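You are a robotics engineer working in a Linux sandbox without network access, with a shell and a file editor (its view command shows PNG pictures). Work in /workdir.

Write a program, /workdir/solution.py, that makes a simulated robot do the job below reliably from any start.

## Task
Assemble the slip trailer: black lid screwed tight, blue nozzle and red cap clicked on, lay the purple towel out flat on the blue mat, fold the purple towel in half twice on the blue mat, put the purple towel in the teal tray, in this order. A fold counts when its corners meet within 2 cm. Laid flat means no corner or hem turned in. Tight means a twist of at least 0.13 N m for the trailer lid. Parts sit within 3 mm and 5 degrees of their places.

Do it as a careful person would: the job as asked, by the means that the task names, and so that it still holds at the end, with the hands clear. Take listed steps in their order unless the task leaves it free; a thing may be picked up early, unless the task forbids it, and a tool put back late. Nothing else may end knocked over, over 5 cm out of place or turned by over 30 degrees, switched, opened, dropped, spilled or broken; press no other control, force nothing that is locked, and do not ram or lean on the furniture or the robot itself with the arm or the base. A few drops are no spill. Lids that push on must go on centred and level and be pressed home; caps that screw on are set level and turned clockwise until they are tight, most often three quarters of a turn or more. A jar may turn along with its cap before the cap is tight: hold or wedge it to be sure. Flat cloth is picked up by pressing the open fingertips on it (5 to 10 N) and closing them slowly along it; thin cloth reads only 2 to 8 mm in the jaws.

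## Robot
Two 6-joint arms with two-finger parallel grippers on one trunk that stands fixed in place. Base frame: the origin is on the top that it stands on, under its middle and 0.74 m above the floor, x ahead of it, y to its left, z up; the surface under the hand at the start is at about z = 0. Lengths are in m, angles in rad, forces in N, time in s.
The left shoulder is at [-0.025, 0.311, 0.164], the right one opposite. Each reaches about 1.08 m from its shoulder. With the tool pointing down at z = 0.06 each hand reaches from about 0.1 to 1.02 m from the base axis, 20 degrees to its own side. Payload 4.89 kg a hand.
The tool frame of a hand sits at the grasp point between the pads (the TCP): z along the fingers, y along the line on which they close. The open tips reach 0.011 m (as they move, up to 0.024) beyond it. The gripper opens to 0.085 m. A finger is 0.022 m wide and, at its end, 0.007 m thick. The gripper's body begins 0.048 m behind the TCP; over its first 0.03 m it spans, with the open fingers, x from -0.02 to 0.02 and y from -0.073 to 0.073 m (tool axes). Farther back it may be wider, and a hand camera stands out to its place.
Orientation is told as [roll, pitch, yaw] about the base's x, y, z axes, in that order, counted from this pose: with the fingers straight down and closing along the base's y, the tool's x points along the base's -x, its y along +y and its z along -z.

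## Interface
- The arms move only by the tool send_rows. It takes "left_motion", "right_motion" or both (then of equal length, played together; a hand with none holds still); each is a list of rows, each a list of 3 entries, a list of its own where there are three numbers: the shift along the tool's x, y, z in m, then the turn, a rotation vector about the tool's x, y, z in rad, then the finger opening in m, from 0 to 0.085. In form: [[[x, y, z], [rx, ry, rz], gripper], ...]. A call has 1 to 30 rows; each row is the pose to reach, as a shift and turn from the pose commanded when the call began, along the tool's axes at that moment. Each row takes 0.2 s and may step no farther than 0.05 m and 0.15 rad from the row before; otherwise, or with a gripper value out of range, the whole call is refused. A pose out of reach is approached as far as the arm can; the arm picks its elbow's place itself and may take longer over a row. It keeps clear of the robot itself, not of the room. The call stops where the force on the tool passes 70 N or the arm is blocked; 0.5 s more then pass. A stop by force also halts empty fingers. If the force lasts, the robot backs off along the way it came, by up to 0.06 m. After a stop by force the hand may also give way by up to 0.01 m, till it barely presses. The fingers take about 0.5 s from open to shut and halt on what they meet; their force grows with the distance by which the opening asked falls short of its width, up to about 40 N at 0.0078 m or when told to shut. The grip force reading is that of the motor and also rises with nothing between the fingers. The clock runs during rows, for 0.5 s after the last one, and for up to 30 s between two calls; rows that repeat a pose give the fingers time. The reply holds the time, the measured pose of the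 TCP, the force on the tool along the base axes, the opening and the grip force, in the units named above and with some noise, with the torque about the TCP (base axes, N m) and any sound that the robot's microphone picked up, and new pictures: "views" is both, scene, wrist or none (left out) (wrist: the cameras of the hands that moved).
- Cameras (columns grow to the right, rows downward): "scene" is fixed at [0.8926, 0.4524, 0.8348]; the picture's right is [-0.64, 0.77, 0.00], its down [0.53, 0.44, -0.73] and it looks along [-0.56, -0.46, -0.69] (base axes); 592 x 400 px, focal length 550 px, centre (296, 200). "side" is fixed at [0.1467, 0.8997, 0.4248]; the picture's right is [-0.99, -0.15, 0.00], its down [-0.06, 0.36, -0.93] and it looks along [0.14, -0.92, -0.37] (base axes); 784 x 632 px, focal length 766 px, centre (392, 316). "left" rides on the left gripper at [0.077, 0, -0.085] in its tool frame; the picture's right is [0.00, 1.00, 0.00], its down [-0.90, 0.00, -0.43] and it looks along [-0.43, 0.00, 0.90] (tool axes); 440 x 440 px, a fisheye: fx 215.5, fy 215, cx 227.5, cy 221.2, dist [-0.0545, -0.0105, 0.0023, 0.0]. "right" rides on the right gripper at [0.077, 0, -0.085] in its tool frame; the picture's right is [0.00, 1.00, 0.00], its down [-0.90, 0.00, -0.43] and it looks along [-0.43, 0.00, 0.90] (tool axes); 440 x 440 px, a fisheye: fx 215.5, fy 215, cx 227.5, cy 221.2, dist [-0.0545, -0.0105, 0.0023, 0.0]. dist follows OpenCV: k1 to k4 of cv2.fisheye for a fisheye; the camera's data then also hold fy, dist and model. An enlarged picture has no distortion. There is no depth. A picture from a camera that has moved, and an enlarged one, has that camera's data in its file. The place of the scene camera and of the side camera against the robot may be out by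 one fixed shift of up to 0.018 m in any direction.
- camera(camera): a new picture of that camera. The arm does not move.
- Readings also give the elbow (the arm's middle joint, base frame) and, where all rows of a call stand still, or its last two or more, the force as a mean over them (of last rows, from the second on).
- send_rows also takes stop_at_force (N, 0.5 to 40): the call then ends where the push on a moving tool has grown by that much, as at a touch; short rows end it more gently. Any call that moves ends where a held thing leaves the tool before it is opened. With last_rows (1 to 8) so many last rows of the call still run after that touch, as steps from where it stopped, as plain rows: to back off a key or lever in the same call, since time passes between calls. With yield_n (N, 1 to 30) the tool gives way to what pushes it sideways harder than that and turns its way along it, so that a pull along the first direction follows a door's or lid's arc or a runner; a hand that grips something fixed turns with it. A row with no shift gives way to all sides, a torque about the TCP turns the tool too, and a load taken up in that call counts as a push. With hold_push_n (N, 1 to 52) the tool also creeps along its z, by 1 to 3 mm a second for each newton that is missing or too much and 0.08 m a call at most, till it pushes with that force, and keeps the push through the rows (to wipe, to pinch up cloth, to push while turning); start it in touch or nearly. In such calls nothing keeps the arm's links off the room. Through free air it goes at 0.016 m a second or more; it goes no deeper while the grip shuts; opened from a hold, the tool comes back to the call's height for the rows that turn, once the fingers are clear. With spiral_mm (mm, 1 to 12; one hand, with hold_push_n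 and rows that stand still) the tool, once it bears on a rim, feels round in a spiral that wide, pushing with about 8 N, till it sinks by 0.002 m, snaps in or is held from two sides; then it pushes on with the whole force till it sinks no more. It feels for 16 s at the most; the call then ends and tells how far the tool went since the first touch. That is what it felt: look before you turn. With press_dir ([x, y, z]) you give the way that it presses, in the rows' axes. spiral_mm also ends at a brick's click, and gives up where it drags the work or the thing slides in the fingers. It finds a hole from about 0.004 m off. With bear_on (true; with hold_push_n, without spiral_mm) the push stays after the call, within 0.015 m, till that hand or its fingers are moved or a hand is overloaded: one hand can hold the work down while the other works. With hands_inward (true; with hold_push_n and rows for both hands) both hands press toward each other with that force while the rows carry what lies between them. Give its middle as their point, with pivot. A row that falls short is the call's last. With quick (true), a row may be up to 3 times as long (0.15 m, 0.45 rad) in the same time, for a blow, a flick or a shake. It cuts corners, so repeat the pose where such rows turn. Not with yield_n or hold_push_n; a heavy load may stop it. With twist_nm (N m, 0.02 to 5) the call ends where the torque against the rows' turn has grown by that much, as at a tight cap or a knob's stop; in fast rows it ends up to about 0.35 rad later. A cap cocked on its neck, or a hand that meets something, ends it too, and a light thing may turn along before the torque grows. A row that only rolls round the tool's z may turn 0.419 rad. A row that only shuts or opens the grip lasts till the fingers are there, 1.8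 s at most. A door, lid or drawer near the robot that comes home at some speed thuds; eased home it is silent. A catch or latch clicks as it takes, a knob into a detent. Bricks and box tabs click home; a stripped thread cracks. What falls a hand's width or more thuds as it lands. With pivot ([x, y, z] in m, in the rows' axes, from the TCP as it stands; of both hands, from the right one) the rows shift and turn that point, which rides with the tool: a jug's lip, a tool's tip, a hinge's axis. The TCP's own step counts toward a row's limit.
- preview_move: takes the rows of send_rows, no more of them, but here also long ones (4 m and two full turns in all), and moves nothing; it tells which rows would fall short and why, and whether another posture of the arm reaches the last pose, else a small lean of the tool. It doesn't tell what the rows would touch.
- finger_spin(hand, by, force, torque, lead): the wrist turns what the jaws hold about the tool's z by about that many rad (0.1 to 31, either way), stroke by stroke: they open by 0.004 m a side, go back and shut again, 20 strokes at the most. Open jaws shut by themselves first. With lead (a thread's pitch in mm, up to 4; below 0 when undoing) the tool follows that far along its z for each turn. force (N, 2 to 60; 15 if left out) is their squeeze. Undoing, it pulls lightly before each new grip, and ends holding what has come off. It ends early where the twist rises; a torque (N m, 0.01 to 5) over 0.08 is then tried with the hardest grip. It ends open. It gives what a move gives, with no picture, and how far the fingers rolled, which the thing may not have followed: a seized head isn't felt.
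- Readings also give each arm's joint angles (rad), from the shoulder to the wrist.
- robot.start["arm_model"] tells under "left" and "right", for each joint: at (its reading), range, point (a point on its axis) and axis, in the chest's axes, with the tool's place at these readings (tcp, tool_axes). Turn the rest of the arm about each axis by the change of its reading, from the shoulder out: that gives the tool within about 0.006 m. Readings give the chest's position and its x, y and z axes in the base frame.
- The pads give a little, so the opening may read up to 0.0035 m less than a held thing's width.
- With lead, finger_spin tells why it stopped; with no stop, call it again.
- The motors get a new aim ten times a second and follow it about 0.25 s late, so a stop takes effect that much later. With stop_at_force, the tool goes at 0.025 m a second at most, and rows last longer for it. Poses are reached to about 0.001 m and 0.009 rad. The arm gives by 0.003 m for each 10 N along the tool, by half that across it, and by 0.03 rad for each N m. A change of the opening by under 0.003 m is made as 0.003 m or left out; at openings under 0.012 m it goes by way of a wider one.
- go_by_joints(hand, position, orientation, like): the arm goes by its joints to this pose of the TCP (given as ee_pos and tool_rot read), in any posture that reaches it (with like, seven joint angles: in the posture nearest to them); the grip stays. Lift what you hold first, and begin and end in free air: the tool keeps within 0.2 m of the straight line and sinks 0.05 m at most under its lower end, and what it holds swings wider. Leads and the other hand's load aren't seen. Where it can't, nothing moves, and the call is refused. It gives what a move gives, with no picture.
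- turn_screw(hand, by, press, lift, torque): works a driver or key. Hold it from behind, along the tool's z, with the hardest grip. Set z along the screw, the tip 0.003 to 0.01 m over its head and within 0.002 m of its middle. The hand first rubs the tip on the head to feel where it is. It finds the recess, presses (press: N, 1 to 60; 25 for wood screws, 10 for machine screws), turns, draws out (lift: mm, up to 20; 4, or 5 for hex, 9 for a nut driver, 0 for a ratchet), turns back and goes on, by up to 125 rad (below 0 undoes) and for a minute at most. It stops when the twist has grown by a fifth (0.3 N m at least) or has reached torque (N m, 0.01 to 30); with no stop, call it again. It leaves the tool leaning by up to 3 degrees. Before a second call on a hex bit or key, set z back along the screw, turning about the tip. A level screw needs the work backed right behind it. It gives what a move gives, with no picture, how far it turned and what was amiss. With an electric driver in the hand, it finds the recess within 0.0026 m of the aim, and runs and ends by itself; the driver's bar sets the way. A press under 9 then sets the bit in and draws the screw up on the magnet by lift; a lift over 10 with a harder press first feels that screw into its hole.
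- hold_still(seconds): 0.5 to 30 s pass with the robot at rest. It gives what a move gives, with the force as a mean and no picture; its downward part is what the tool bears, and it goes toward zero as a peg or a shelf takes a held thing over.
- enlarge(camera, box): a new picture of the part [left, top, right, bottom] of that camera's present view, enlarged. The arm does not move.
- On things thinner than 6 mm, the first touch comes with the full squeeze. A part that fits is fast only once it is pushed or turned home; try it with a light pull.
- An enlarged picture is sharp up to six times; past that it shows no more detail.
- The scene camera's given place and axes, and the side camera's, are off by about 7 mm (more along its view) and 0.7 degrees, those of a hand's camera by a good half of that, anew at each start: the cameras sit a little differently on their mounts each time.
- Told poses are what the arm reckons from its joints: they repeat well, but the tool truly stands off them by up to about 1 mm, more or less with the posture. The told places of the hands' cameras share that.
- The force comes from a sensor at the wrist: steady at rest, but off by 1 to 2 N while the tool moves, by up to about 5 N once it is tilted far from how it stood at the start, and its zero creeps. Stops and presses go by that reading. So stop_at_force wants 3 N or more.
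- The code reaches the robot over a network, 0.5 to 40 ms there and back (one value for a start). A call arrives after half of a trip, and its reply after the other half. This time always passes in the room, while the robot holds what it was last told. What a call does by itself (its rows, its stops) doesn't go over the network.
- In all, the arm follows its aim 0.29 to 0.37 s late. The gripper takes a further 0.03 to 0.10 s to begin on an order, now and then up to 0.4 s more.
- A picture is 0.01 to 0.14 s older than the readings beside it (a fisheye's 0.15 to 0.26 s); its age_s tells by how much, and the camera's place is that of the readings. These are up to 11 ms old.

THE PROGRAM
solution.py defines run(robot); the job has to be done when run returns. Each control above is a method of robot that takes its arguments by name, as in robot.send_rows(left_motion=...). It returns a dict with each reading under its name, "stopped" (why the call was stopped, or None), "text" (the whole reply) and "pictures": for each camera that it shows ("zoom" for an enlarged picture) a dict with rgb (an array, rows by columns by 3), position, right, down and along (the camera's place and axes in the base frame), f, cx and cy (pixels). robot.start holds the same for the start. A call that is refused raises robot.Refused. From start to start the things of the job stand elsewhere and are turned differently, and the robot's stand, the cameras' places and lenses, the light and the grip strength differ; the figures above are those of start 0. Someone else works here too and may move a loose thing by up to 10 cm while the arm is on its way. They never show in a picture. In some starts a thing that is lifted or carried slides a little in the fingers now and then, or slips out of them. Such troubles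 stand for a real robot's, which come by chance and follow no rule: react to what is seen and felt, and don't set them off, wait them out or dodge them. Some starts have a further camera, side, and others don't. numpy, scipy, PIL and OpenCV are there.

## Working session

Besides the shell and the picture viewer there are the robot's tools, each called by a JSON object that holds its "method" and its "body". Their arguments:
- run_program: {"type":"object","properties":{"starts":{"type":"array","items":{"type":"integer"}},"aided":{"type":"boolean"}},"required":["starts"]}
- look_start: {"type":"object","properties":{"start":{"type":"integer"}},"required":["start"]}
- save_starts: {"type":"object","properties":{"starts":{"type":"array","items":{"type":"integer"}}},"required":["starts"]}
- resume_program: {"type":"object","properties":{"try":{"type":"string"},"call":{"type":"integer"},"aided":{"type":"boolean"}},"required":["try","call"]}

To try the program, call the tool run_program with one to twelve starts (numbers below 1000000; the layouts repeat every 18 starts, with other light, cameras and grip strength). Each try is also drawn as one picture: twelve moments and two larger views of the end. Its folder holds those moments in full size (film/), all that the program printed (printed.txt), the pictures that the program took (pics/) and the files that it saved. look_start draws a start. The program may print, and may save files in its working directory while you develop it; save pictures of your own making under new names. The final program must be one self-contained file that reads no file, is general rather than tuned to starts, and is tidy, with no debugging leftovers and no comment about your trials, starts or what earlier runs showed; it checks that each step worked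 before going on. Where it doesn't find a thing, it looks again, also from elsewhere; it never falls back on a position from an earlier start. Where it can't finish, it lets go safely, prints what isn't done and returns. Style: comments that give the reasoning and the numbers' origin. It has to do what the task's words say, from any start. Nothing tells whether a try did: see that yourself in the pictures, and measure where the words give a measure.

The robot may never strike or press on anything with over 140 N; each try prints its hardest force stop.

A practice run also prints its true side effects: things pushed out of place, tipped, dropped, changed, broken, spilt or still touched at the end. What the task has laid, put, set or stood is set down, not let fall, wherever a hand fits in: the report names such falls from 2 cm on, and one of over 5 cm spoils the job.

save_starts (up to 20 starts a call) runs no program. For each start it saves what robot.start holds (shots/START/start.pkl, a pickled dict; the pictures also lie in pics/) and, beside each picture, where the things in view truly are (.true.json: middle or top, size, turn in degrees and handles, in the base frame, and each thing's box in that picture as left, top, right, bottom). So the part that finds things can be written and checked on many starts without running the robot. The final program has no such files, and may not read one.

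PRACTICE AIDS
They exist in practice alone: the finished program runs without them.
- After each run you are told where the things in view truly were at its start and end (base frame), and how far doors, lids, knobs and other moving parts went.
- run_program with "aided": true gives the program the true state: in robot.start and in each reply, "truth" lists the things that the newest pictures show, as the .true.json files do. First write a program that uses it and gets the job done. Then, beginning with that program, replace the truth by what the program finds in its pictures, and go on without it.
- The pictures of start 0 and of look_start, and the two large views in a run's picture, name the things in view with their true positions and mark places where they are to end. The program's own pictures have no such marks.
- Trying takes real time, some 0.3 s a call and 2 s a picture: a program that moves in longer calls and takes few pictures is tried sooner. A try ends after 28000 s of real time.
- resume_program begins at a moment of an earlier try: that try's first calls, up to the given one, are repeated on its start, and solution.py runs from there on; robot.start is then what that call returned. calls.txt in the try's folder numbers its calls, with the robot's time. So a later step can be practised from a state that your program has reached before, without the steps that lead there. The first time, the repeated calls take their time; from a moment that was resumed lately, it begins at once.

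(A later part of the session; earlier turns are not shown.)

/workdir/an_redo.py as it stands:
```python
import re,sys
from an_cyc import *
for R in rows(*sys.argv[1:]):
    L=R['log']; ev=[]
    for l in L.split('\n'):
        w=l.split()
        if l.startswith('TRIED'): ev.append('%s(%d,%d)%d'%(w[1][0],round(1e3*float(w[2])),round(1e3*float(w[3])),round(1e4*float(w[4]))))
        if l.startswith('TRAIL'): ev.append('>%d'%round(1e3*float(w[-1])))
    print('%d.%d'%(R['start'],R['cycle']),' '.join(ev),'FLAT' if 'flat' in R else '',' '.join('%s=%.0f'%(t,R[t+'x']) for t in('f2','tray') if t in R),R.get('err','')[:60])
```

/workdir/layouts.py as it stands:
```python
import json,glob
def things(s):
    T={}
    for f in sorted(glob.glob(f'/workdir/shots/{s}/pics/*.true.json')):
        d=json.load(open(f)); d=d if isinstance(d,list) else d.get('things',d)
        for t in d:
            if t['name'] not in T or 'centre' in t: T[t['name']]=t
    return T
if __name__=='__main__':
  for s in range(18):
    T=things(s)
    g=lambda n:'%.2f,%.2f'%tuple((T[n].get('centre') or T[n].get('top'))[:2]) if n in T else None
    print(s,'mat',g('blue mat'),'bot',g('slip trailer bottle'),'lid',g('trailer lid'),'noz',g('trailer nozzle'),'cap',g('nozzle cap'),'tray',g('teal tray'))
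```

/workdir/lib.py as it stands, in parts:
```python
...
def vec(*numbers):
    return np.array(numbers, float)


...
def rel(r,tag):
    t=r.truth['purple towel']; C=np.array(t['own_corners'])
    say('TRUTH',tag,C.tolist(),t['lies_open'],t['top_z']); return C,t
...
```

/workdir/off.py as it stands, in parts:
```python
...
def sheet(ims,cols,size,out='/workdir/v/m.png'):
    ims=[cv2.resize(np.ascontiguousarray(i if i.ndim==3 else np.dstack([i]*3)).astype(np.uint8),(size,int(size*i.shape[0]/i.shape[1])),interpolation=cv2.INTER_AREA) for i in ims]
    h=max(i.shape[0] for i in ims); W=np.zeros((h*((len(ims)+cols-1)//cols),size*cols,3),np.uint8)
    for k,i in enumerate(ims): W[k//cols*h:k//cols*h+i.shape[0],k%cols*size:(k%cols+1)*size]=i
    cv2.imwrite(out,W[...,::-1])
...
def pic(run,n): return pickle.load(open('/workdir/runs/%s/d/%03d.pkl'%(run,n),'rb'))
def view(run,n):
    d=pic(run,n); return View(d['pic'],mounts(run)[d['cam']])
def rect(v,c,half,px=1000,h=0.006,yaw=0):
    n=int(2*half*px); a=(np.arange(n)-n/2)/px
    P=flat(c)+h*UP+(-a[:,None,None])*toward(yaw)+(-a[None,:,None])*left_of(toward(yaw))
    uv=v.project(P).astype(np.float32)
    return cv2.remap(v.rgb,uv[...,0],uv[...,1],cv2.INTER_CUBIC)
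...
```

{"method": "run_program", "body": {"starts": [144,145,146,147,148,149,151,153,154,155,156,157], "aided": true}}

```text
start 144: the program ran to its end; ended at 580 s after 308 calls; force stops 0; side effects: none; picture: runs/083_start144/film.png
truly, at the start (base frame, m): slip trailer bottle middle [0.543, -0.162, 0.042], turned 14.0 degrees; trailer lid middle [0.409, -0.198, 0.013], turned -108.0 degrees; trailer nozzle middle [0.233, -0.135, 0.007], turned -75.0 degrees; nozzle cap middle [0.278, -0.233, 0.008], turned 59.0 degrees; purple towel middle [0.3, 0.172, 0.021], its own corners [[0.219, 0.154, 0.003], [0.323, 0.248, 0.004], [0.432, 0.155, 0.003], [0.239, 0.075, 0.003]], 29% lying open; blue mat top [0.42, 0.125, 0.0], turned -90.0 degrees; teal tray top [0.489, -0.382, 0.004], turned -85.0 degrees; teal tray middle [0.489, -0.382, 0.02], turned 5.0 degrees; round sponge middle [0.87, -0.46, 0.134]; clay pat middle [0.86, -0.2, 0.134], turned -79.0 degrees; clay pat middle [0.86, -0.35, 0.134], turned -81.0 degrees; clay pat middle [0.86, -0.275, 0.134], turned -79.0 degrees
truly, at the end (base frame, m): slip trailer bottle middle [0.543, -0.162, 0.042], turned 14.0 degrees; trailer lid middle [0.409, -0.198, 0.013], turned -108.0 degrees; trailer nozzle middle [0.233, -0.135, 0.007], turned -75.0 degrees; nozzle cap middle [0.278, -0.233, 0.008], turned 59.0 degrees; purple towel middle [0.462, -0.386, 0.016], its own corners [[0.558, -0.442, 0.013], [0.559, -0.438, 0.007], [0.567, -0.427, 0.024], [0.565, -0.444, 0.019]], 28% lying open; blue mat top [0.42, 0.125, 0.0], turned -90.0 degrees; teal tray top [0.489, -0.382, 0.004], turned -85.0 degrees; folded orange t-shirt middle [0.351, 0.55, 0.031], turned -89.0 degrees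; folded orange t-shirt middle [0.35, 0.542, 0.01], turned -91.0 degrees; teal tray middle [0.489, -0.382, 0.02], turned 5.0 degrees; orange t-shirt middle [0.655, 0.575, 0.036], its own corners (two of the hem, then the upper outer ends) [[0.585, 0.573, 0.006], [0.646, 0.574, 0.006], [0.685, 0.479, 0.005], [0.598, 0.656, 0.009]], the middle of its top edge [0.74, 0.577, 0.007], 19% lying open; shirt basket middle [0.65, 0.57, 0.03], turned -90.0 degrees
truly, parts that move: clay scale tare button slides from 0 (shut) to 2 (open) mm: -0 at the start, -0 to -0 on the way, -0 at the end
Mishap: forced.
Done.

start 145: the program ran to its end; ended at 758 s after 371 calls; force stops 0; side effects: none; picture: runs/083_start145/film.png
truly, at the start (base frame, m): slip trailer bottle middle [0.511, -0.189, 0.042], turned -31.0 degrees; trailer lid middle [0.213, -0.176, 0.013], turned -91.0 degrees; trailer nozzle middle [0.337, -0.223, 0.007], turned -31.0 degrees; nozzle cap middle [0.248, -0.225, 0.008], turned 94.0 degrees; purple towel middle [0.25, 0.172, 0.021], its own corners [[0.169, 0.154, 0.003], [0.273, 0.248, 0.004], [0.382, 0.155, 0.003], [0.189, 0.074, 0.003]], 29% lying open; blue mat top [0.37, 0.125, 0.0], turned -90.0 degrees; teal tray top [0.42, -0.414, 0.004], turned -75.0 degrees; clay pat middle [0.81, -0.2, 0.134], turned -79.0 degrees; teal tray middle [0.42, -0.414, 0.02], turned 15.0 degrees; clay pat middle [0.81, -0.275, 0.134], turned -79.0 degrees; clay pat middle [0.81, -0.35, 0.134], turned -81.0 degrees; round sponge middle [0.82, -0.46, 0.134]
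truly, at the end (base frame, m): slip trailer bottle middle [0.511, -0.189, 0.042], turned -31.0 degrees; trailer lid middle [0.213, -0.176, 0.013], turned -91.0 degrees; trailer nozzle middle [0.337, -0.223, 0.007], turned -31.0 degrees; nozzle cap middle [0.248, -0.225, 0.008], turned 94.0 degrees; purple towel middle [0.491, 0.075, 0.009], its own corners [[0.556, 0.321, 0.015], [0.592, -0.048, 0.003], [0.331, -0.107, 0.013], [0.503, 0.087, 0.003]], 47% lying open; blue mat top [0.37, 0.125, 0.0], turned -90.0 degrees; teal tray top [0.42, -0.414, 0.004], turned -75.0 degrees; folded orange t-shirt middle [0.301, 0.55, 0.031], turned -89.0 degrees; teal tray middle [0.42, -0.414, 0.02], turned 15.0 degrees; folded orange t-shirt middle [0.3, 0.542, 0.01], turned -91.0 degrees; orange t-shirt middle [0.605, 0.575, 0.036], its own corners (two of the hem, then the upper outer ends) [[0.535, 0.573, 0.006], [0.597, 0.574, 0.006], [0.635, 0.479, 0.005], [0.548, 0.655, 0.009]], the middle of its top edge [0.69, 0.577, 0.007], 19% lying open; shirt basket middle [0.6, 0.57, 0.03], turned -90.0 degrees; round sponge middle [0.82, -0.46, 0.134]; clay pat middle [0.81, -0.35, 0.134], turned -81.0 degrees
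truly, parts that move: clay scale tare button slides from 0 (shut) to 2 (open) mm: -0 at the start, -0 to -0 on the way, -0 at the end
Mishap: forced.
Mishap: a move ended early (stopped in row 5 (right hand): the held thing left the tool; the commanded pose is now the measured one).
Mishap: a corner of the towel is not where it should be.
Mishap: a corner of the towel is not where it should be.
Not done (a corner of the towel is not where it should be): lay the towel out, fold it twice and put it in the tray

start 146: the program ran to its end; ended at 601 s after 303 calls; force stops 0; side effects: none; picture: runs/083_start146/film.png
truly, at the start (base frame, m): slip trailer bottle middle [0.579, -0.176, 0.042], turned -90.0 degrees; trailer lid middle [0.358, -0.207, 0.013], turned -66.0 degrees; trailer nozzle middle [0.222, -0.264, 0.007], turned 170.0 degrees; nozzle cap middle [0.487, -0.168, 0.008], turned 136.0 degrees; purple towel middle [0.3, 0.172, 0.021], its own corners [[0.219, 0.154, 0.003], [0.323, 0.248, 0.004], [0.432, 0.155, 0.003], [0.239, 0.075, 0.003]], 29% lying open; blue mat top [0.42, 0.125, 0.0], turned -90.0 degrees; teal tray top [0.451, -0.405, 0.004], turned -76.0 degrees; teal tray middle [0.451, -0.405, 0.02], turned 14.0 degrees; clay pat middle [0.86, -0.2, 0.134], turned -79.0 degrees; clay pat middle [0.86, -0.275, 0.134], turned -79.0 degrees
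truly, at the end (base frame, m): slip trailer bottle middle [0.579, -0.176, 0.042], turned -90.0 degrees; trailer lid middle [0.358, -0.207, 0.013], turned -66.0 degrees; trailer nozzle middle [0.222, -0.264, 0.007], turned 170.0 degrees; nozzle cap middle [0.487, -0.168, 0.008], turned 136.0 degrees; purple towel middle [0.429, -0.409, 0.016], its own corners [[0.533, -0.452, 0.013], [0.531, -0.444, 0.007], [0.537, -0.439, 0.023], [0.541, -0.454, 0.02]], 28% lying open; blue mat top [0.42, 0.125, 0.0], turned -90.0 degrees; teal tray top [0.451, -0.405, 0.004], turned -76.0 degrees; folded orange t-shirt middle [0.351, 0.55, 0.031], turned -89.0 degrees; teal tray middle [0.451, -0.405, 0.02], turned 14.0 degrees; folded orange t-shirt middle [0.35, 0.542, 0.01], turned -91.0 degrees; orange t-shirt middle [0.655, 0.575, 0.036], its own corners (two of the hem, then the upper outer ends) [[0.585, 0.573, 0.006], [0.646, 0.574, 0.006], [0.685, 0.479, 0.005], [0.598, 0.656, 0.009]], the middle of its top edge [0.74, 0.577, 0.007], 19% lying open; shirt basket middle [0.65, 0.57, 0.03], turned -90.0 degrees
truly, parts that move: clay scale tare button slides from 0 (shut) to 2 (open) mm: -0 at the start, -0 to -0 on the way, -0 at the end
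Mishap: forced.
Done.

start 147: the program ran to its end; ended at 874 s after 466 calls; force stops 0; side effects: none; picture: runs/083_start147/film.png
truly, at the start (base frame, m): slip trailer bottle middle [0.501, -0.186, 0.042], turned -41.0 degrees; trailer lid middle [0.402, -0.205, 0.013], turned 78.0 degrees; trailer nozzle middle [0.348, -0.168, 0.007], turned 51.0 degrees; nozzle cap middle [0.301, -0.201, 0.008], turned -13.0 degrees; purple towel middle [0.3, 0.172, 0.021], its own corners [[0.219, 0.154, 0.003], [0.323, 0.248, 0.004], [0.432, 0.155, 0.003], [0.239, 0.074, 0.003]], 29% lying open; blue mat top [0.42, 0.125, 0.0], turned -90.0 degrees; teal tray top [0.417, -0.397, 0.004], turned -77.0 degrees; teal tray middle [0.417, -0.397, 0.02], turned 13.0 degrees; round sponge middle [0.87, -0.46, 0.134]; clay pat middle [0.86, -0.2, 0.134], turned -79.0 degrees; clay pat middle [0.86, -0.35, 0.134], turned -81.0 degrees
truly, at the end (base frame, m): slip trailer bottle middle [0.501, -0.186, 0.042], turned -41.0 degrees; trailer lid middle [0.402, -0.205, 0.013], turned 78.0 degrees; trailer nozzle middle [0.348, -0.168, 0.007], turned 51.0 degrees; nozzle cap middle [0.301, -0.201, 0.008], turned -13.0 degrees; purple towel middle [0.454, 0.051, 0.012], its own corners [[0.52, 0.145, 0.008], [0.514, 0.145, 0.003], [0.504, 0.14, 0.022], [0.528, 0.142, 0.012]], 27% lying open; blue mat top [0.42, 0.125, 0.0], turned -90.0 degrees; teal tray top [0.417, -0.397, 0.004], turned -77.0 degrees; folded orange t-shirt middle [0.351, 0.55, 0.031], turned -89.0 degrees; teal tray middle [0.417, -0.397, 0.02], turned 13.0 degrees; folded orange t-shirt middle [0.35, 0.542, 0.01], turned -91.0 degrees; orange t-shirt middle [0.655, 0.575,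 0.036], its own corners (two of the hem, then the upper outer ends) [[0.585, 0.573, 0.006], [0.647, 0.574, 0.006], [0.685, 0.479, 0.005], [0.598, 0.655, 0.009]], the middle of its top edge [0.74, 0.577, 0.007], 19% lying open; shirt basket middle [0.65, 0.57, 0.03], turned -90.0 degrees
truly, parts that move: clay scale tare button slides from 0 (shut) to 2 (open) mm: -0 at the start, -0 to -0 on the way, -0 at the end
Mishap: forced.
Mishap: the corners of the second fold do not meet.
Mishap: the towel shows no third corner.
Mishap: the corners of the second fold do not meet.
Not done (the corners of the second fold do not meet): lay the towel out, fold it twice and put it in the tray

start 148: the program ran to its end; ended at 725 s after 351 calls; force stops 0; side effects: none; picture: runs/083_start148/film.png
truly, at the start (base frame, m): slip trailer bottle middle [0.427, -0.225, 0.042], turned -122.0 degrees; trailer lid middle [0.155, -0.22, 0.013], turned -88.0 degrees; trailer nozzle middle [0.309, -0.231, 0.007], turned -28.0 degrees; nozzle cap middle [0.501, -0.227, 0.008], turned 64.0 degrees; purple towel middle [0.25, 0.122, 0.021], its own corners [[0.169, 0.104, 0.003], [0.273, 0.198, 0.004], [0.382, 0.105, 0.003], [0.189, 0.024, 0.003]], 29% lying open; blue mat top [0.37, 0.075, 0.0], turned -90.0 degrees; teal tray top [0.361, -0.448, 0.004], turned -101.0 degrees; teal tray middle [0.361, -0.448, 0.02], turned -11.0 degrees; clay pat middle [0.81, -0.25, 0.134], turned -79.0 degrees; round sponge middle [0.82, -0.51, 0.134]; clay pat middle [0.81, -0.4, 0.134], turned -81.0 degrees; clay pat middle [0.81, -0.325, 0.134], turned -79.0 degrees
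truly, at the end (base frame, m): slip trailer bottle middle [0.427, -0.225, 0.042], turned -122.0 degrees; trailer lid middle [0.155, -0.22, 0.013], turned -88.0 degrees; trailer nozzle middle [0.309, -0.231, 0.007], turned -28.0 degrees; nozzle cap middle [0.501, -0.227, 0.008], turned 64.0 degrees; purple towel middle [0.485, 0.034, 0.007], its own corners [[0.558, 0.278, 0.003], [0.593, -0.103, 0.004], [0.329, -0.152, 0.003], [0.557, 0.045, 0.003]], 57% lying open; blue mat top [0.37, 0.075, 0.0], turned -90.0 degrees; teal tray top [0.361, -0.448, 0.004], turned -101.0 degrees; folded orange t-shirt middle [0.301, 0.5, 0.031], turned -89.0 degrees; teal tray middle [0.361, -0.448, 0.02], turned -11.0 degrees; folded orange t-shirt middle [0.3, 0.492, 0.01], turned -91.0 degrees; orange t-shirt middle [0.605, 0.525, 0.036], its own corners (two of the hem, then the upper outer ends) [[0.535, 0.523, 0.006], [0.597, 0.524, 0.006], [0.635, 0.429, 0.005], [0.548, 0.605, 0.009]], the middle of its top edge [0.69, 0.527, 0.007], 19% lying open; shirt basket middle [0.6, 0.52, 0.03], turned -90.0 degrees; round sponge middle [0.82, -0.51, 0.134]; clay pat middle [0.81, -0.4, 0.134], turned -81.0 degrees; clay pat middle [0.81, -0.325, 0.134], turned -79.0 degrees
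truly, parts that move: clay scale tare button slides from 0 (shut) to 2 (open) mm: -0 at the start, -0 to -0 on the way, -0 at the end
Mishap: forced.
Mishap: a corner of the towel is not where it should be.
Mishap: a corner of the towel is not where it should be.
Mishap: a corner of the towel is not where it should be.
Not done (a corner of the towel is not where it should be): lay the towel out, fold it twice and put it in the tray

start 149: the program ran to its end; ended at 572 s after 301 calls; force stops 0; side effects: none; picture: runs/083_start149/film.png
truly, at the start (base frame, m): slip trailer bottle middle [0.235, -0.223, 0.042], turned 10.0 degrees; trailer lid middle [0.553, -0.229, 0.013], turned -9.0 degrees; trailer nozzle middle [0.389, -0.249, 0.007], turned -22.0 degrees; nozzle cap middle [0.485, -0.272, 0.008], turned 161.0 degrees; purple towel middle [0.25, 0.122, 0.021], its own corners [[0.169, 0.104, 0.003], [0.273, 0.198, 0.004], [0.382, 0.105, 0.003], [0.189, 0.024, 0.003]], 29% lying open; blue mat top [0.37, 0.075, 0.0], turned -90.0 degrees; teal tray top [0.339, -0.437, 0.004], turned -84.0 degrees; clay pat middle [0.81, -0.25, 0.134], turned -79.0 degrees; round sponge middle [0.82, -0.51, 0.134]; teal tray middle [0.339, -0.437, 0.02], turned 6.0 degrees; clay pat middle [0.81, -0.325, 0.134], turned -79.0 degrees; clay pat middle [0.81, -0.4, 0.134], turned -81.0 degrees
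truly, at the end (base frame, m): slip trailer bottle middle [0.235, -0.223, 0.042], turned 10.0 degrees; trailer lid middle [0.553, -0.229, 0.013], turned -9.0 degrees; trailer nozzle middle [0.389, -0.249, 0.007], turned -22.0 degrees; nozzle cap middle [0.485, -0.272, 0.008], turned 161.0 degrees; purple towel middle [0.305, -0.442, 0.018], its own corners [[0.4, -0.492, 0.011], [0.391, -0.499, 0.007], [0.406, -0.485, 0.022], [0.406, -0.501, 0.02]], 27% lying open; blue mat top [0.37, 0.075, 0.0], turned -90.0 degrees; teal tray top [0.339, -0.437, 0.004], turned -84.0 degrees; folded orange t-shirt middle [0.301, 0.5, 0.031], turned -89.0 degrees; teal tray middle [0.339, -0.437, 0.02], turned 6.0 degrees; folded orange t-shirt middle [0.3, 0.492, 0.01], turned -91.0 degrees; orange t-shirt middle [0.605, 0.525, 0.036], its own corners (two of the hem, then the upper outer ends) [[0.535, 0.523, 0.006], [0.597, 0.524, 0.006], [0.635, 0.429, 0.005], [0.548, 0.605, 0.009]], the middle of its top edge [0.69, 0.527, 0.007], 19% lying open; shirt basket middle [0.6, 0.52, 0.03], turned -90.0 degrees; round sponge middle [0.82, -0.51, 0.134]; clay pat middle [0.81, -0.4, 0.134], turned -81.0 degrees; clay pat middle [0.81, -0.325, 0.134], turned -79.0 degrees
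truly, parts that move: clay scale tare button slides from 0 (shut) to 2 (open) mm: -0 at the start, -0 to -0 on the way, -0 at the end
Mishap: forced.
Done.

start 151: the program ran to its end; ended at 938 s after 476 calls; force stops 0; side effects: none; picture: runs/083_start151/film.png
truly, at the start (base frame, m): slip trailer bottle middle [0.562, -0.212, 0.042], turned -61.0 degrees; trailer lid middle [0.438, -0.245, 0.013], turned -55.0 degrees; trailer nozzle middle [0.335, -0.245, 0.007], turned -90.0 degrees; nozzle cap middle [0.179, -0.233, 0.008], turned -171.0 degrees; purple towel middle [0.3, 0.122, 0.021], its own corners [[0.219, 0.104, 0.003], [0.323, 0.198, 0.004], [0.432, 0.105, 0.003], [0.239, 0.024, 0.003]], 29% lying open; blue mat top [0.42, 0.075, 0.0], turned -90.0 degrees; teal tray top [0.364, -0.431, 0.004], turned -101.0 degrees; teal tray middle [0.364, -0.431, 0.02], turned -11.0 degrees; clay pat middle [0.86, -0.325, 0.134], turned -79.0 degrees; round sponge middle [0.87, -0.51, 0.134]
truly, at the end (base frame, m): slip trailer bottle middle [0.562, -0.212, 0.042], turned -61.0 degrees; trailer lid middle [0.438, -0.245, 0.013], turned -55.0 degrees; trailer nozzle middle [0.335, -0.245, 0.007], turned -90.0 degrees; nozzle cap middle [0.179, -0.233, 0.008], turned -171.0 degrees; purple towel middle [0.389, -0.007, 0.009], its own corners [[0.283, 0.017, 0.003], [0.261, 0.075, 0.027], [0.526, 0.07, 0.018], [0.527, 0.085, 0.003]], 48% lying open; blue mat top [0.42, 0.075, 0.0], turned -90.0 degrees; teal tray top [0.364, -0.431, 0.004], turned -101.0 degrees; folded orange t-shirt middle [0.351, 0.5, 0.031], turned -89.0 degrees; teal tray middle [0.364, -0.431, 0.02], turned -11.0 degrees; folded orange t-shirt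 middle [0.35, 0.492, 0.01], turned -91.0 degrees; orange t-shirt middle [0.655, 0.525, 0.036], its own corners (two of the hem, then the upper outer ends) [[0.585, 0.523, 0.006], [0.647, 0.524, 0.006], [0.685, 0.429, 0.005], [0.598, 0.605, 0.009]], the middle of its top edge [0.74, 0.527, 0.007], 19% lying open; shirt basket middle [0.65, 0.52, 0.03], turned -90.0 degrees
truly, parts that move: clay scale tare button slides from 0 (shut) to 2 (open) mm: -0 at the start, -0 to -0 on the way, -0 at the end
Mishap: forced.
Mishap: a move ended early (stopped in row 5 (left hand): the held thing left the tool; the commanded pose is now the measured one).
Mishap: a move ended early (out of reach).
Mishap: the corners of the first fold do not meet.
Not done (the corners of the first fold do not meet): lay the towel out, fold it twice and put it in the tray

start 153: the program ran to its end; ended at 832 s after 439 calls; force stops 0; side effects: none; picture: runs/083_start153/film.png
truly, at the start (base frame, m): slip trailer bottle middle [0.577, -0.177, 0.042], turned -120.0 degrees; trailer lid middle [0.484, -0.202, 0.013], turned 88.0 degrees; trailer nozzle middle [0.269, -0.23, 0.007], turned -109.0 degrees; nozzle cap middle [0.358, -0.189, 0.008], turned 177.0 degrees; purple towel middle [0.3, 0.172, 0.021], its own corners [[0.219, 0.154, 0.003], [0.323, 0.248, 0.004], [0.432, 0.155, 0.003], [0.239, 0.074, 0.003]], 29% lying open; blue mat top [0.42, 0.125, 0.0], turned -90.0 degrees; teal tray top [0.41, -0.389, 0.004], turned -88.0 degrees; round sponge middle [0.87, -0.46, 0.134]; teal tray middle [0.41, -0.389, 0.02], turned 2.0 degrees; clay pat middle [0.86, -0.2, 0.134], turned -79.0 degrees; word stamp middle [0.84, -0.86, 0.149], turned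 -175.0 degrees
truly, at the end (base frame, m): slip trailer bottle middle [0.577, -0.177, 0.042], turned -120.0 degrees; trailer lid middle [0.484, -0.202, 0.013], turned 88.0 degrees; trailer nozzle middle [0.269, -0.23, 0.007], turned -109.0 degrees; nozzle cap middle [0.358, -0.189, 0.008], turned 177.0 degrees; purple towel middle [0.54, 0.087, 0.008], its own corners [[0.373, -0.097, 0.013], [0.535, 0.105, 0.003], [0.618, 0.325, 0.003], [0.64, -0.055, 0.007]], 53% lying open; blue mat top [0.42, 0.125, 0.0], turned -90.0 degrees; teal tray top [0.41, -0.389, 0.004], turned -88.0 degrees; folded orange t-shirt middle [0.351, 0.55, 0.031], turned -89.0 degrees; teal tray middle [0.41, -0.389, 0.02], turned 2.0 degrees; folded orange t-shirt middle [0.35, 0.542, 0.01], turned -91.0 degrees; orange t-shirt middle [0.655, 0.575, 0.036], its own corners (two of the hem, then the upper outer ends) [[0.585, 0.573, 0.006], [0.647, 0.574, 0.006], [0.685, 0.479, 0.005], [0.598, 0.655, 0.009]], the middle of its top edge [0.74, 0.577, 0.007], 19% lying open; shirt basket middle [0.65, 0.57, 0.03], turned -90.0 degrees
truly, parts that move: clay scale tare button slides from 0 (shut) to 2 (open) mm: -0 at the start, -0 to -0 on the way, -0 at the end
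Mishap: forced.
Mishap: the towel does not lie flat.
Mishap: a corner of the towel is not where it should be.
Mishap: a corner of the towel is not where it should be.
Not done (a corner of the towel is not where it should be): lay the towel out, fold it twice and put it in the tray

start 154: the program ran to its end; ended at 599 s after 308 calls; force stops 0; side effects: none; picture: runs/083_start154/film.png
truly, at the start (base frame, m): slip trailer bottle middle [0.557, -0.267, 0.042], turned -80.0 degrees; trailer lid middle [0.434, -0.293, 0.013], turned -106.0 degrees; trailer nozzle middle [0.37, -0.292, 0.007], turned -89.0 degrees; nozzle cap middle [0.268, -0.334, 0.008], turned -165.0 degrees; purple towel middle [0.25, 0.072, 0.021], its own corners [[0.169, 0.054, 0.003], [0.273, 0.148, 0.004], [0.382, 0.055, 0.003], [0.189, -0.025, 0.003]], 29% lying open; blue mat top [0.37, 0.025, 0.0], turned -90.0 degrees; teal tray top [0.316, -0.5, 0.004], turned -97.0 degrees; teal tray middle [0.316, -0.5, 0.02], turned -7.0 degrees; round sponge middle [0.82, -0.56, 0.134]
truly, at the end (base frame, m): slip trailer bottle middle [0.557, -0.267, 0.042], turned -80.0 degrees; trailer lid middle [0.434, -0.293, 0.013], turned -106.0 degrees; trailer nozzle middle [0.37, -0.292, 0.007], turned -89.0 degrees; nozzle cap middle [0.268, -0.334, 0.008], turned -165.0 degrees; purple towel middle [0.29, -0.493, 0.016], its own corners [[0.376, -0.569, 0.011], [0.38, -0.562, 0.007], [0.376, -0.56, 0.025], [0.371, -0.577, 0.013]], 28% lying open; blue mat top [0.37, 0.025, 0.0], turned -90.0 degrees; teal tray top [0.316, -0.5, 0.004], turned -97.0 degrees; folded orange t-shirt middle [0.301, 0.45, 0.031], turned -89.0 degrees; teal tray middle [0.316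, -0.5, 0.02], turned -7.0 degrees; folded orange t-shirt middle [0.3, 0.442, 0.01], turned -91.0 degrees; orange t-shirt middle [0.605, 0.475, 0.036], its own corners (two of the hem, then the upper outer ends) [[0.535, 0.473, 0.006], [0.596, 0.474, 0.006], [0.635, 0.379, 0.005], [0.548, 0.556, 0.009]], the middle of its top edge [0.69, 0.477, 0.007], 19% lying open; shirt basket middle [0.6, 0.47, 0.03], turned -90.0 degrees; clay pat middle [0.81, -0.45, 0.134], turned -81.0 degrees; round sponge middle [0.82, -0.56, 0.134]; clay pat middle [0.81, -0.375, 0.134], turned -79.0 degrees
truly, parts that move: clay scale tare button slides from 0 (shut) to 2 (open) mm: -0 at the start, -0 to -0 on the way, -0 at the end
Mishap: forced.
Done.

start 155: the program ran to its end; ended at 584 s after 309 calls; force stops 0; side effects: none; picture: runs/083_start155/film.png
truly, at the start (base frame, m): slip trailer bottle middle [0.305, -0.176, 0.042], turned -87.0 degrees; trailer lid middle [0.515, -0.187, 0.013], turned -126.0 degrees; trailer nozzle middle [0.213, -0.283, 0.007], turned -98.0 degrees; nozzle cap middle [0.462, -0.167, 0.008], turned 176.0 degrees; purple towel middle [0.3, 0.172, 0.021], its own corners [[0.219, 0.154, 0.003], [0.323, 0.248, 0.004], [0.432, 0.155, 0.003], [0.239, 0.074, 0.003]], 29% lying open; blue mat top [0.42, 0.125, 0.0], turned -90.0 degrees; teal tray top [0.499, -0.397, 0.004], turned -87.0 degrees; teal tray middle [0.499, -0.397, 0.02], turned 3.0 degrees; clay pat middle [0.86, -0.2, 0.134], turned -79.0 degrees; clay pat middle [0.86, -0.275, 0.134], turned -79.0 degrees; round sponge middle [0.87, -0.46, 0.134]
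truly, at the end (base frame, m): slip trailer bottle middle [0.305, -0.176, 0.042], turned -87.0 degrees; trailer lid middle [0.515, -0.187, 0.013], turned -126.0 degrees; trailer nozzle middle [0.213, -0.283, 0.007], turned -98.0 degrees; nozzle cap middle [0.462, -0.167, 0.008], turned 176.0 degrees; purple towel middle [0.473, -0.394, 0.016], its own corners [[0.566, -0.458, 0.013], [0.567, -0.453, 0.007], [0.571, -0.447, 0.024], [0.571, -0.464, 0.018]], 27% lying open; blue mat top [0.42, 0.125, 0.0], turned -90.0 degrees; teal tray top [0.499, -0.397, 0.004], turned -87.0 degrees; folded orange t-shirt middle [0.351, 0.55, 0.031], turned -89.0 degrees; teal tray middle [0.499, -0.397, 0.02], turned 3.0 degrees; folded orange t-shirt middle [0.35, 0.542, 0.01], turned -91.0 degrees; orange t-shirt middle [0.655, 0.575, 0.036], its own corners (two of the hem, then the upper outer ends) [[0.585, 0.573, 0.006], [0.647, 0.574, 0.006], [0.685, 0.479, 0.005], [0.598, 0.655, 0.009]], the middle of its top edge [0.74, 0.577, 0.007], 19% lying open; shirt basket middle [0.65, 0.57, 0.03], turned -90.0 degrees
truly, parts that move: clay scale tare button slides from 0 (shut) to 2 (open) mm: -0 at the start, -0 to -0 on the way, -0 at the end
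Mishap: forced.
Done.

start 156: the program ran to its end; ended at 574 s after 290 calls; force stops 0; side effects: none; picture: runs/083_start156/film.png
truly, at the start (base frame, m): slip trailer bottle middle [0.412, -0.202, 0.042], turned -40.0 degrees; trailer lid middle [0.564, -0.235, 0.013], turned -45.0 degrees; trailer nozzle middle [0.271, -0.261, 0.007], turned 71.0 degrees; nozzle cap middle [0.481, -0.23, 0.008], turned -109.0 degrees; purple towel middle [0.25, 0.122, 0.021], its own corners [[0.169, 0.104, 0.003], [0.273, 0.198, 0.004], [0.382, 0.105, 0.003], [0.189, 0.024, 0.003]], 29% lying open; blue mat top [0.37, 0.075, 0.0], turned -90.0 degrees; teal tray top [0.459, -0.417, 0.004], turned -92.0 degrees; teal tray middle [0.459, -0.417, 0.02], turned -2.0 degrees; clay pat middle [0.81, -0.25, 0.134], turned -79.0 degrees; clay pat middle [0.81, -0.325, 0.134], turned -79.0 degrees
truly, at the end (base frame, m): slip trailer bottle middle [0.412, -0.202, 0.042], turned -40.0 degrees; trailer lid middle [0.564, -0.235, 0.013], turned -45.0 degrees; trailer nozzle middle [0.271, -0.261, 0.007], turned 71.0 degrees; nozzle cap middle [0.481, -0.23, 0.008], turned -109.0 degrees; purple towel middle [0.436, -0.416, 0.016], its own corners [[0.529, -0.483, 0.012], [0.527, -0.476, 0.007], [0.534, -0.469, 0.024], [0.531, -0.488, 0.017]], 28% lying open; blue mat top [0.37, 0.075, 0.0], turned -90.0 degrees; teal tray top [0.459, -0.417, 0.004], turned -92.0 degrees; teal tray middle [0.459, -0.417, 0.02], turned -2.0 degrees; folded orange t-shirt middle [0.301, 0.5, 0.031], turned -89.0 degrees; folded orange t-shirt middle [0.3, 0.492, 0.01], turned -91.0 degrees; orange t-shirt middle [0.605, 0.525, 0.036], its own corners (two of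 the hem, then the upper outer ends) [[0.535, 0.523, 0.006], [0.597, 0.524, 0.006], [0.635, 0.429, 0.005], [0.548, 0.605, 0.009]], the middle of its top edge [0.69, 0.527, 0.007], 19% lying open; shirt basket middle [0.6, 0.52, 0.03], turned -90.0 degrees; round sponge middle [0.82, -0.51, 0.134]; clay pat middle [0.81, -0.4, 0.134], turned -81.0 degrees; clay pat middle [0.81, -0.325, 0.134], turned -79.0 degrees
truly, parts that move: clay scale tare button slides from 0 (shut) to 2 (open) mm: -0 at the start, -0 to -0 on the way, -0 at the end
Mishap: forced.
Done.

start 157: the program ran to its end; ended at 935 s after 479 calls; force stops 0; side effects: none; picture: runs/083_start157/film.png
truly, at the start (base frame, m): slip trailer bottle middle [0.547, -0.265, 0.042], turned -45.0 degrees; trailer lid middle [0.442, -0.273, 0.013], turned -2.0 degrees; trailer nozzle middle [0.277, -0.293, 0.007], turned -9.0 degrees; nozzle cap middle [0.166, -0.289, 0.008], turned -148.0 degrees; purple towel middle [0.25, 0.072, 0.021], its own corners [[0.169, 0.054, 0.003], [0.273, 0.148, 0.004], [0.382, 0.055, 0.003], [0.189, -0.025, 0.003]], 29% lying open; blue mat top [0.37, 0.025, 0.0], turned -90.0 degrees; teal tray top [0.312, -0.505, 0.004], turned -89.0 degrees; clay pat middle [0.81, -0.3, 0.134], turned -79.0 degrees; clay pat middle [0.81, -0.375, 0.134], turned -79.0 degrees; clay pat middle [0.81, -0.45, 0.134], turned -81.0 degrees; clay scale tare button middle [0.945, -0.324, 0.139], slid to -0.0 (shut 0.0, open 0.002); round sponge middle [0.82, -0.56, 0.134]; clay scale middle [1.0, -0.41, 0.129], turned 180.0 degrees
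truly, at the end (base frame, m): slip trailer bottle middle [0.547, -0.265, 0.042], turned -45.0 degrees; trailer lid middle [0.442, -0.273, 0.013], turned -2.0 degrees; trailer nozzle middle [0.277, -0.293, 0.007], turned -9.0 degrees; nozzle cap middle [0.166, -0.289, 0.008], turned -148.0 degrees; purple towel middle [0.289, -0.503, 0.016], its own corners [[0.39, -0.549, 0.027], [0.387, -0.567, 0.023], [0.387, -0.564, 0.013], [0.385, -0.557, 0.007]], 27% lying open; blue mat top [0.37, 0.025, 0.0], turned -90.0 degrees; teal tray top [0.312, -0.505, 0.004], turned -89.0 degrees; folded orange t-shirt middle [0.301, 0.45, 0.031], turned -89.0 degrees; teal tray middle [0.312, -0.505, 0.02], turned 1.0 degrees; folded orange t-shirt middle [0.3, 0.442, 0.01], turned -91.0 degrees; orange t-shirt middle [0.605, 0.475, 0.036], its own corners (two of the hem, then the upper outer ends) [[0.535, 0.473, 0.006], [0.596, 0.474, 0.006], [0.635, 0.379, 0.005], [0.548, 0.556, 0.009]], the middle of its top edge [0.69, 0.477, 0.007], 19% lying open; shirt basket middle [0.6, 0.47, 0.03], turned -90.0 degrees; clay pat middle [0.81, -0.45, 0.134], turned -81.0 degrees; round sponge middle [0.82, -0.56, 0.134]; clay pat middle [0.81, -0.375, 0.134], turned -79.0 degrees
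truly, parts that move: clay scale tare button slides from 0 (shut) to 2 (open) mm: -0 at the start, -0 to -0 on the way, -0 at the end
Mishap: forced.
Mishap: the left hand has no hold of the towel.
Mishap: the towel does not lie flat.
Done.
```

```bash
cd /workdir; python3 an_redo.py 083 | grep -v forced; python3 an_cyc.py 083 | grep -E "forced" | cut -c1-110
```

```text
144.1 l(18,26)52 >441 r(22,40)36 FLAT f2=14 tray=17 
145.1 l(18,32)40 >414 l(20,40)83 l(20,30)56 >426 r(22,40)63 r(22,30)73 r(22,22)50   flat@228 a move ended early (stopped in row 5 (right hand): 
145.2 l(20,40)40 >428 r(22,40)69 r(22,30)59   flat@296 a corner of the towel is not where it should be
145.3 l(20,40)40 >422 l(20,40)40 >453 r(22,40)56   flat@367 a corner of the towel is not where it should be
146.1 l(28,32)39 >428 r(22,40)23 r(32,40)39 FLAT f2=16 tray=16 
147.1 l(18,32)36 >443 r(22,40)48 FLAT f2=170 f2@271 the corners of the second fold do not meet
147.2 l(20,40)60 >428 r(22,40)44   flat@307 the towel shows no third corner
147.3 l(20,40)40 >460 r(22,40)64 r(22,30)64 r(22,22)64 r(22,22)68 FLAT f2=24 f2@461 the corners of the second fold do not meet
148.1 l(28,26)44 >415 l(20,40)36 >380 l(20,40)40 >441 r(22,40)40   flat@239 a corner of the towel is not where it should be
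148.2 l(20,40)44 >460 r(22,40)36   flat@290 a corner of the towel is not where it should be
148.3 l(20,40)40 >444 r(22,40)32   flat@347 a corner of the towel is not where it should be
149.1 l(28,26)29 l(38,26)45 >441 r(22,40)35 FLAT f2=14 tray=21 
151.1 l(28,26)43 >421 l(20,40)43   flat@179 a move ended early (stopped in row 5 (left hand): t
151.2 l(20,40)41 >408 l(20,40)35 >428 r(22,40)64 r(22,30)81 r(22,22)64 r(22,22)61   flat@297 a move ended early (out of reach)
151.3 l(20,40)116 l(20,30)0 l(30,30)67 l(30,22)67 >438 r(22,40)87 r(22,30)81 r(22,22)87 r(22,22)72 FLAT  f1@472 the corners of the first fold do not meet
153.1 l(18,26)42 >421 l(20,40)61 >424 r(22,40)68 r(22,30)68 r(22,22)34   flat@320 the towel does not lie flat
153.2 l(20,40)42 >442 r(22,40)110 r(22,30)49   flat@384 a corner of the towel is not where it should be
153.3 l(20,40)42 >430 r(22,40)61   flat@435 a corner of the towel is not where it should be
154.1 l(28,26)39 >429 r(22,40)45 FLAT f2=16 tray=18 
155.1 l(28,32)40 >437 r(22,40)40 FLAT f2=16 tray=17 
156.1 l(28,26)41 >432 r(22,40)41 FLAT f2=16 tray=19 
157.1 l(28,26)48   flat@161 the left hand has no hold of the towel
157.2 l(20,40)96 l(20,30)89 l(20,22)63 l(20,22)78 >423 l(20,40)41 >437 r(22,40)48   flat@275 the towel does not lie flat
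157.3 l(20,40)0 l(30,40)0 l(40,40)44 >443 r(22,40)126 r(22,30)63 r(22,22)63 r(22,22)70 FLAT f2=17 tray=18 
144.0 0.032,0.028 t1 i0123 o0.98 k14 |g44,44 s12 ov-9,-4 |9,16,-2/-3,-6,1=19 f2@154 forced
145.0 0.026,0.018 t1 i0123 o0.99 k14 |g43,43 s12 ov-4,0 |12,15,-1/0,-1,-1=16 f2@138 forced
146.0 0.032,0.028 t1 i0123 o0.96 k18 |g43,39 s12 ov-8,-1 |11,16,-1/-1,-6,0=18 f2@137 forced
147.0 0.026,0.028 t1 i0123 o0.97 k16 |g44,44 s12 ov-5,-6 |11,15,0/-6,-5,-1=16 f2@136 forced
148.0 0.032,0.028 t1 i0123 o0.98 k15 |g44,44 s11 ov-5,-3 |10,16,0/-3,-3,-1=16 f2@137 forced
149.0 0.026,0.018 t1 i0123 o0.97 k17 |g56,45 s15 ov-2,-2 |14,16,2/-1,-3,-9=16 f2@136 forced
151.0 0.032,0.018 t1 i0123 o0.98 k19 |g43,43 s12 ov-6,-4 |10,15,1/-4,-8,-2=17 f2@136 forced
153.0 0.026,0.018 t1 i0123 o0.97 k17 |g49,49 s12 ov-6,0 |10,15,-2/1,-3,0=17 f2@139 forced
154.0 0.026,0.028 t1 i0123 o0.97 k11 |g45,45 s11 ov-3,-2 |9,16,-1/-1,-1,1=17 f2@154 forced
155.0 0.032,0.028 t1 i0123 o0.98 k5 |g43,40 s8 ov-7,-1 |8,18,2/0,-2,-1=18 f2@154 forced
156.0 0.026,0.028 t1 i0123 o0.98 k11 |g52,52 s10 ov-1,0 |8,14,-1/0,0,-2=15 f2@137 forced
157.0 0.032,0.018 t1 i0123 o0.98 k17 |g44,48 s13 ov-1,3 |13,15,2/3,2,-9=17 f2@137 forced
```

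```bash
cd /workdir && sed -n 1,40p off.py | cut -c1-200; cat > /tmp/a.py <<'E'
from off import *
import re
def ns(run):
    L=open(f'/workdir/runs/{run}/log.txt').read().split('\n'); out=[]; last=None; cyc=-1
    for i,l in enumerate(L):
        if l.startswith('CYCLE'): cyc+=1
        m=re.match(r'(\d+) camera',l)
        if m: last=int(m[1])
        if l.startswith('PEAK'):
            nxt=next((int(k.split()[0]) for k in L[i:] if re.match(r'\d+ camera',k)),None); out.append((cyc,last,nxt))
    return out
for s in (144,148,153,145,147,157): print(s,ns(f'083_start{s}'))
E
./py /tmp/a.py
```

```text
# offline helpers
import sys,glob,pickle
sys.path.insert(0,'/workdir')
from lib import *
def load(run,tag=None,cam=None,kind=None):
    out=[]
    for f in sorted(glob.glob('/workdir/runs/%s/d/*.pkl'%run)):
        d=pickle.load(open(f,'rb')); d['file']=f
        k='wide' if d['pic'].get('model')=='fisheye' else 'zoom'
        if (tag is None or d['tag']==tag or (isinstance(tag,tuple) and d['tag'] in tag)) and cam in (None,d['cam']) and kind in (None,k): out.append(d)
    return out
def sheet(ims,cols,size,out='/workdir/v/m.png'):
    ims=[cv2.resize(np.ascontiguousarray(i if i.ndim==3 else np.dstack([i]*3)).astype(np.uint8),(size,int(size*i.shape[0]/i.shape[1])),interpolation=cv2.INTER_AREA) for i in ims]
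    h=max(i.shape[0] for i in ims); W=np.zeros((h*((len(ims)+cols-1)//cols),size*cols,3),np.uint8)
    for k,i in enumerate(ims): W[k//cols*h:k//cols*h+i.shape[0],k%cols*size:(k%cols+1)*size]=i
    cv2.imwrite(out,W[...,::-1])
RUNS=['040_start%d'%s for s in (0,4,6,15,19,21,29,32)]
from layouts import things
def world(s):
    class R: start=pickle.load(open('/workdir/shots/%d/start.pkl'%s,'rb'))
    tr=things(s); g=lambda n: vec(*(tr[n].get('centre') or tr[n]['top']))
    T=Table(Arms(R),None); m=g('blue mat') if 'blue mat' in tr else g('purple towel')+vec(.12,-.047,0)
    T.mat=Rectangle(m[0],m[1],0,.48,.55); T.tray=Rectangle(*g('teal tray')[:2],math.radians(tr['teal tray']['yaw']),.29,.23)
    return T,g
import re as _re
def mounts(run):
    l=[l for l in open('/workdir/runs/%s/log.txt'%run) if l.startswith('SURVEY')][0]
    return {h:np.array([float(x) for x in _re.search(r"'%s': array\(\[([^\]]*)\]"%h,l).group(1).split(',')]) for h in HANDS}
def pic(run,n): return pickle.load(open('/workdir/runs/%s/d/%03d.pkl'%(run,n),'rb'))
def view(run,n):
    d=pic(run,n); return View(d['pic'],mounts(run)[d['cam']])
def rect(v,c,half,px=1000,h=0.006,yaw=0):
    n=int(2*half*px); a=(np.arange(n)-n/2)/px
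    P=flat(c)+h*UP+(-a[:,None,None])*toward(yaw)+(-a[None,:,None])*left_of(toward(yaw))
    uv=v.project(P).astype(np.float32)
    return cv2.remap(v.rgb,uv[...,0],uv[...,1],cv2.INTER_CUBIC)
def stretch(im):
    g=im.astype(np.float32); lo,hi=np.percentile(g,(1,99.5)); return np.clip((g-lo)/(hi-lo)*255,0,255).astype(np.uint8)
def scat(plots,cols=4,size=330):
    """plots: {title:[(x,y,col)]}"""
144 [(0, 64, 79), (1, 199, 215)]
148 [(0, 63, 78), (1, 222, 237), (2, 273, 288), (3, 324, 339)]
153 [(0, 65, 80), (1, 228, 243), (2, 366, 382), (3, 418, 433)]
145 [(0, 64, 79), (2, 279, 294), (3, 350, 365)]
147 [(0, 63, 78), (1, 181, 196), (3, 382, 397)]
157 [(0, 63, 78), (2, 252, 267), (3, 370, 385)]
```

```bash
cd /workdir && cat > /tmp/a.py <<'E'
from off import *
ims=[]
L=[(144,64,79),(144,199,215),(148,222,237),(148,273,288),(153,228,243),(153,366,382),(145,279,294),(157,252,267)]
for k in (1,2):
  for row in L:
    run='083_start%d'%row[0]; d=pic(run,row[k]); v=view(run,row[k]); m=vec(*d['truth']['blue mat']['top']) if 'top' in d['truth']['blue mat'] else vec(*d['truth']['blue mat']['centre'])
    c=vec(m[0]+0.05,m[1],0); im=np.ascontiguousarray(rect(v,c,0.3,px=660))
    for name,C in zip('DCBA',d['truth']['purple towel']['own_corners']):
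        u=(int(198-660*(C[1]-c[1])),int(198-660*(C[0]-c[0]))); cv2.putText(im,'%s%d'%(name,C[2]*1e3),u,0,0.5,(255,255,0),1)
    ims.append(im)
sheet([ims[i] for i in (0,1,2,3,8,9,10,11,4,5,6,7,12,13,14,15)],4,380)
E
./py /tmp/a.py
```

```text
(no output)
```

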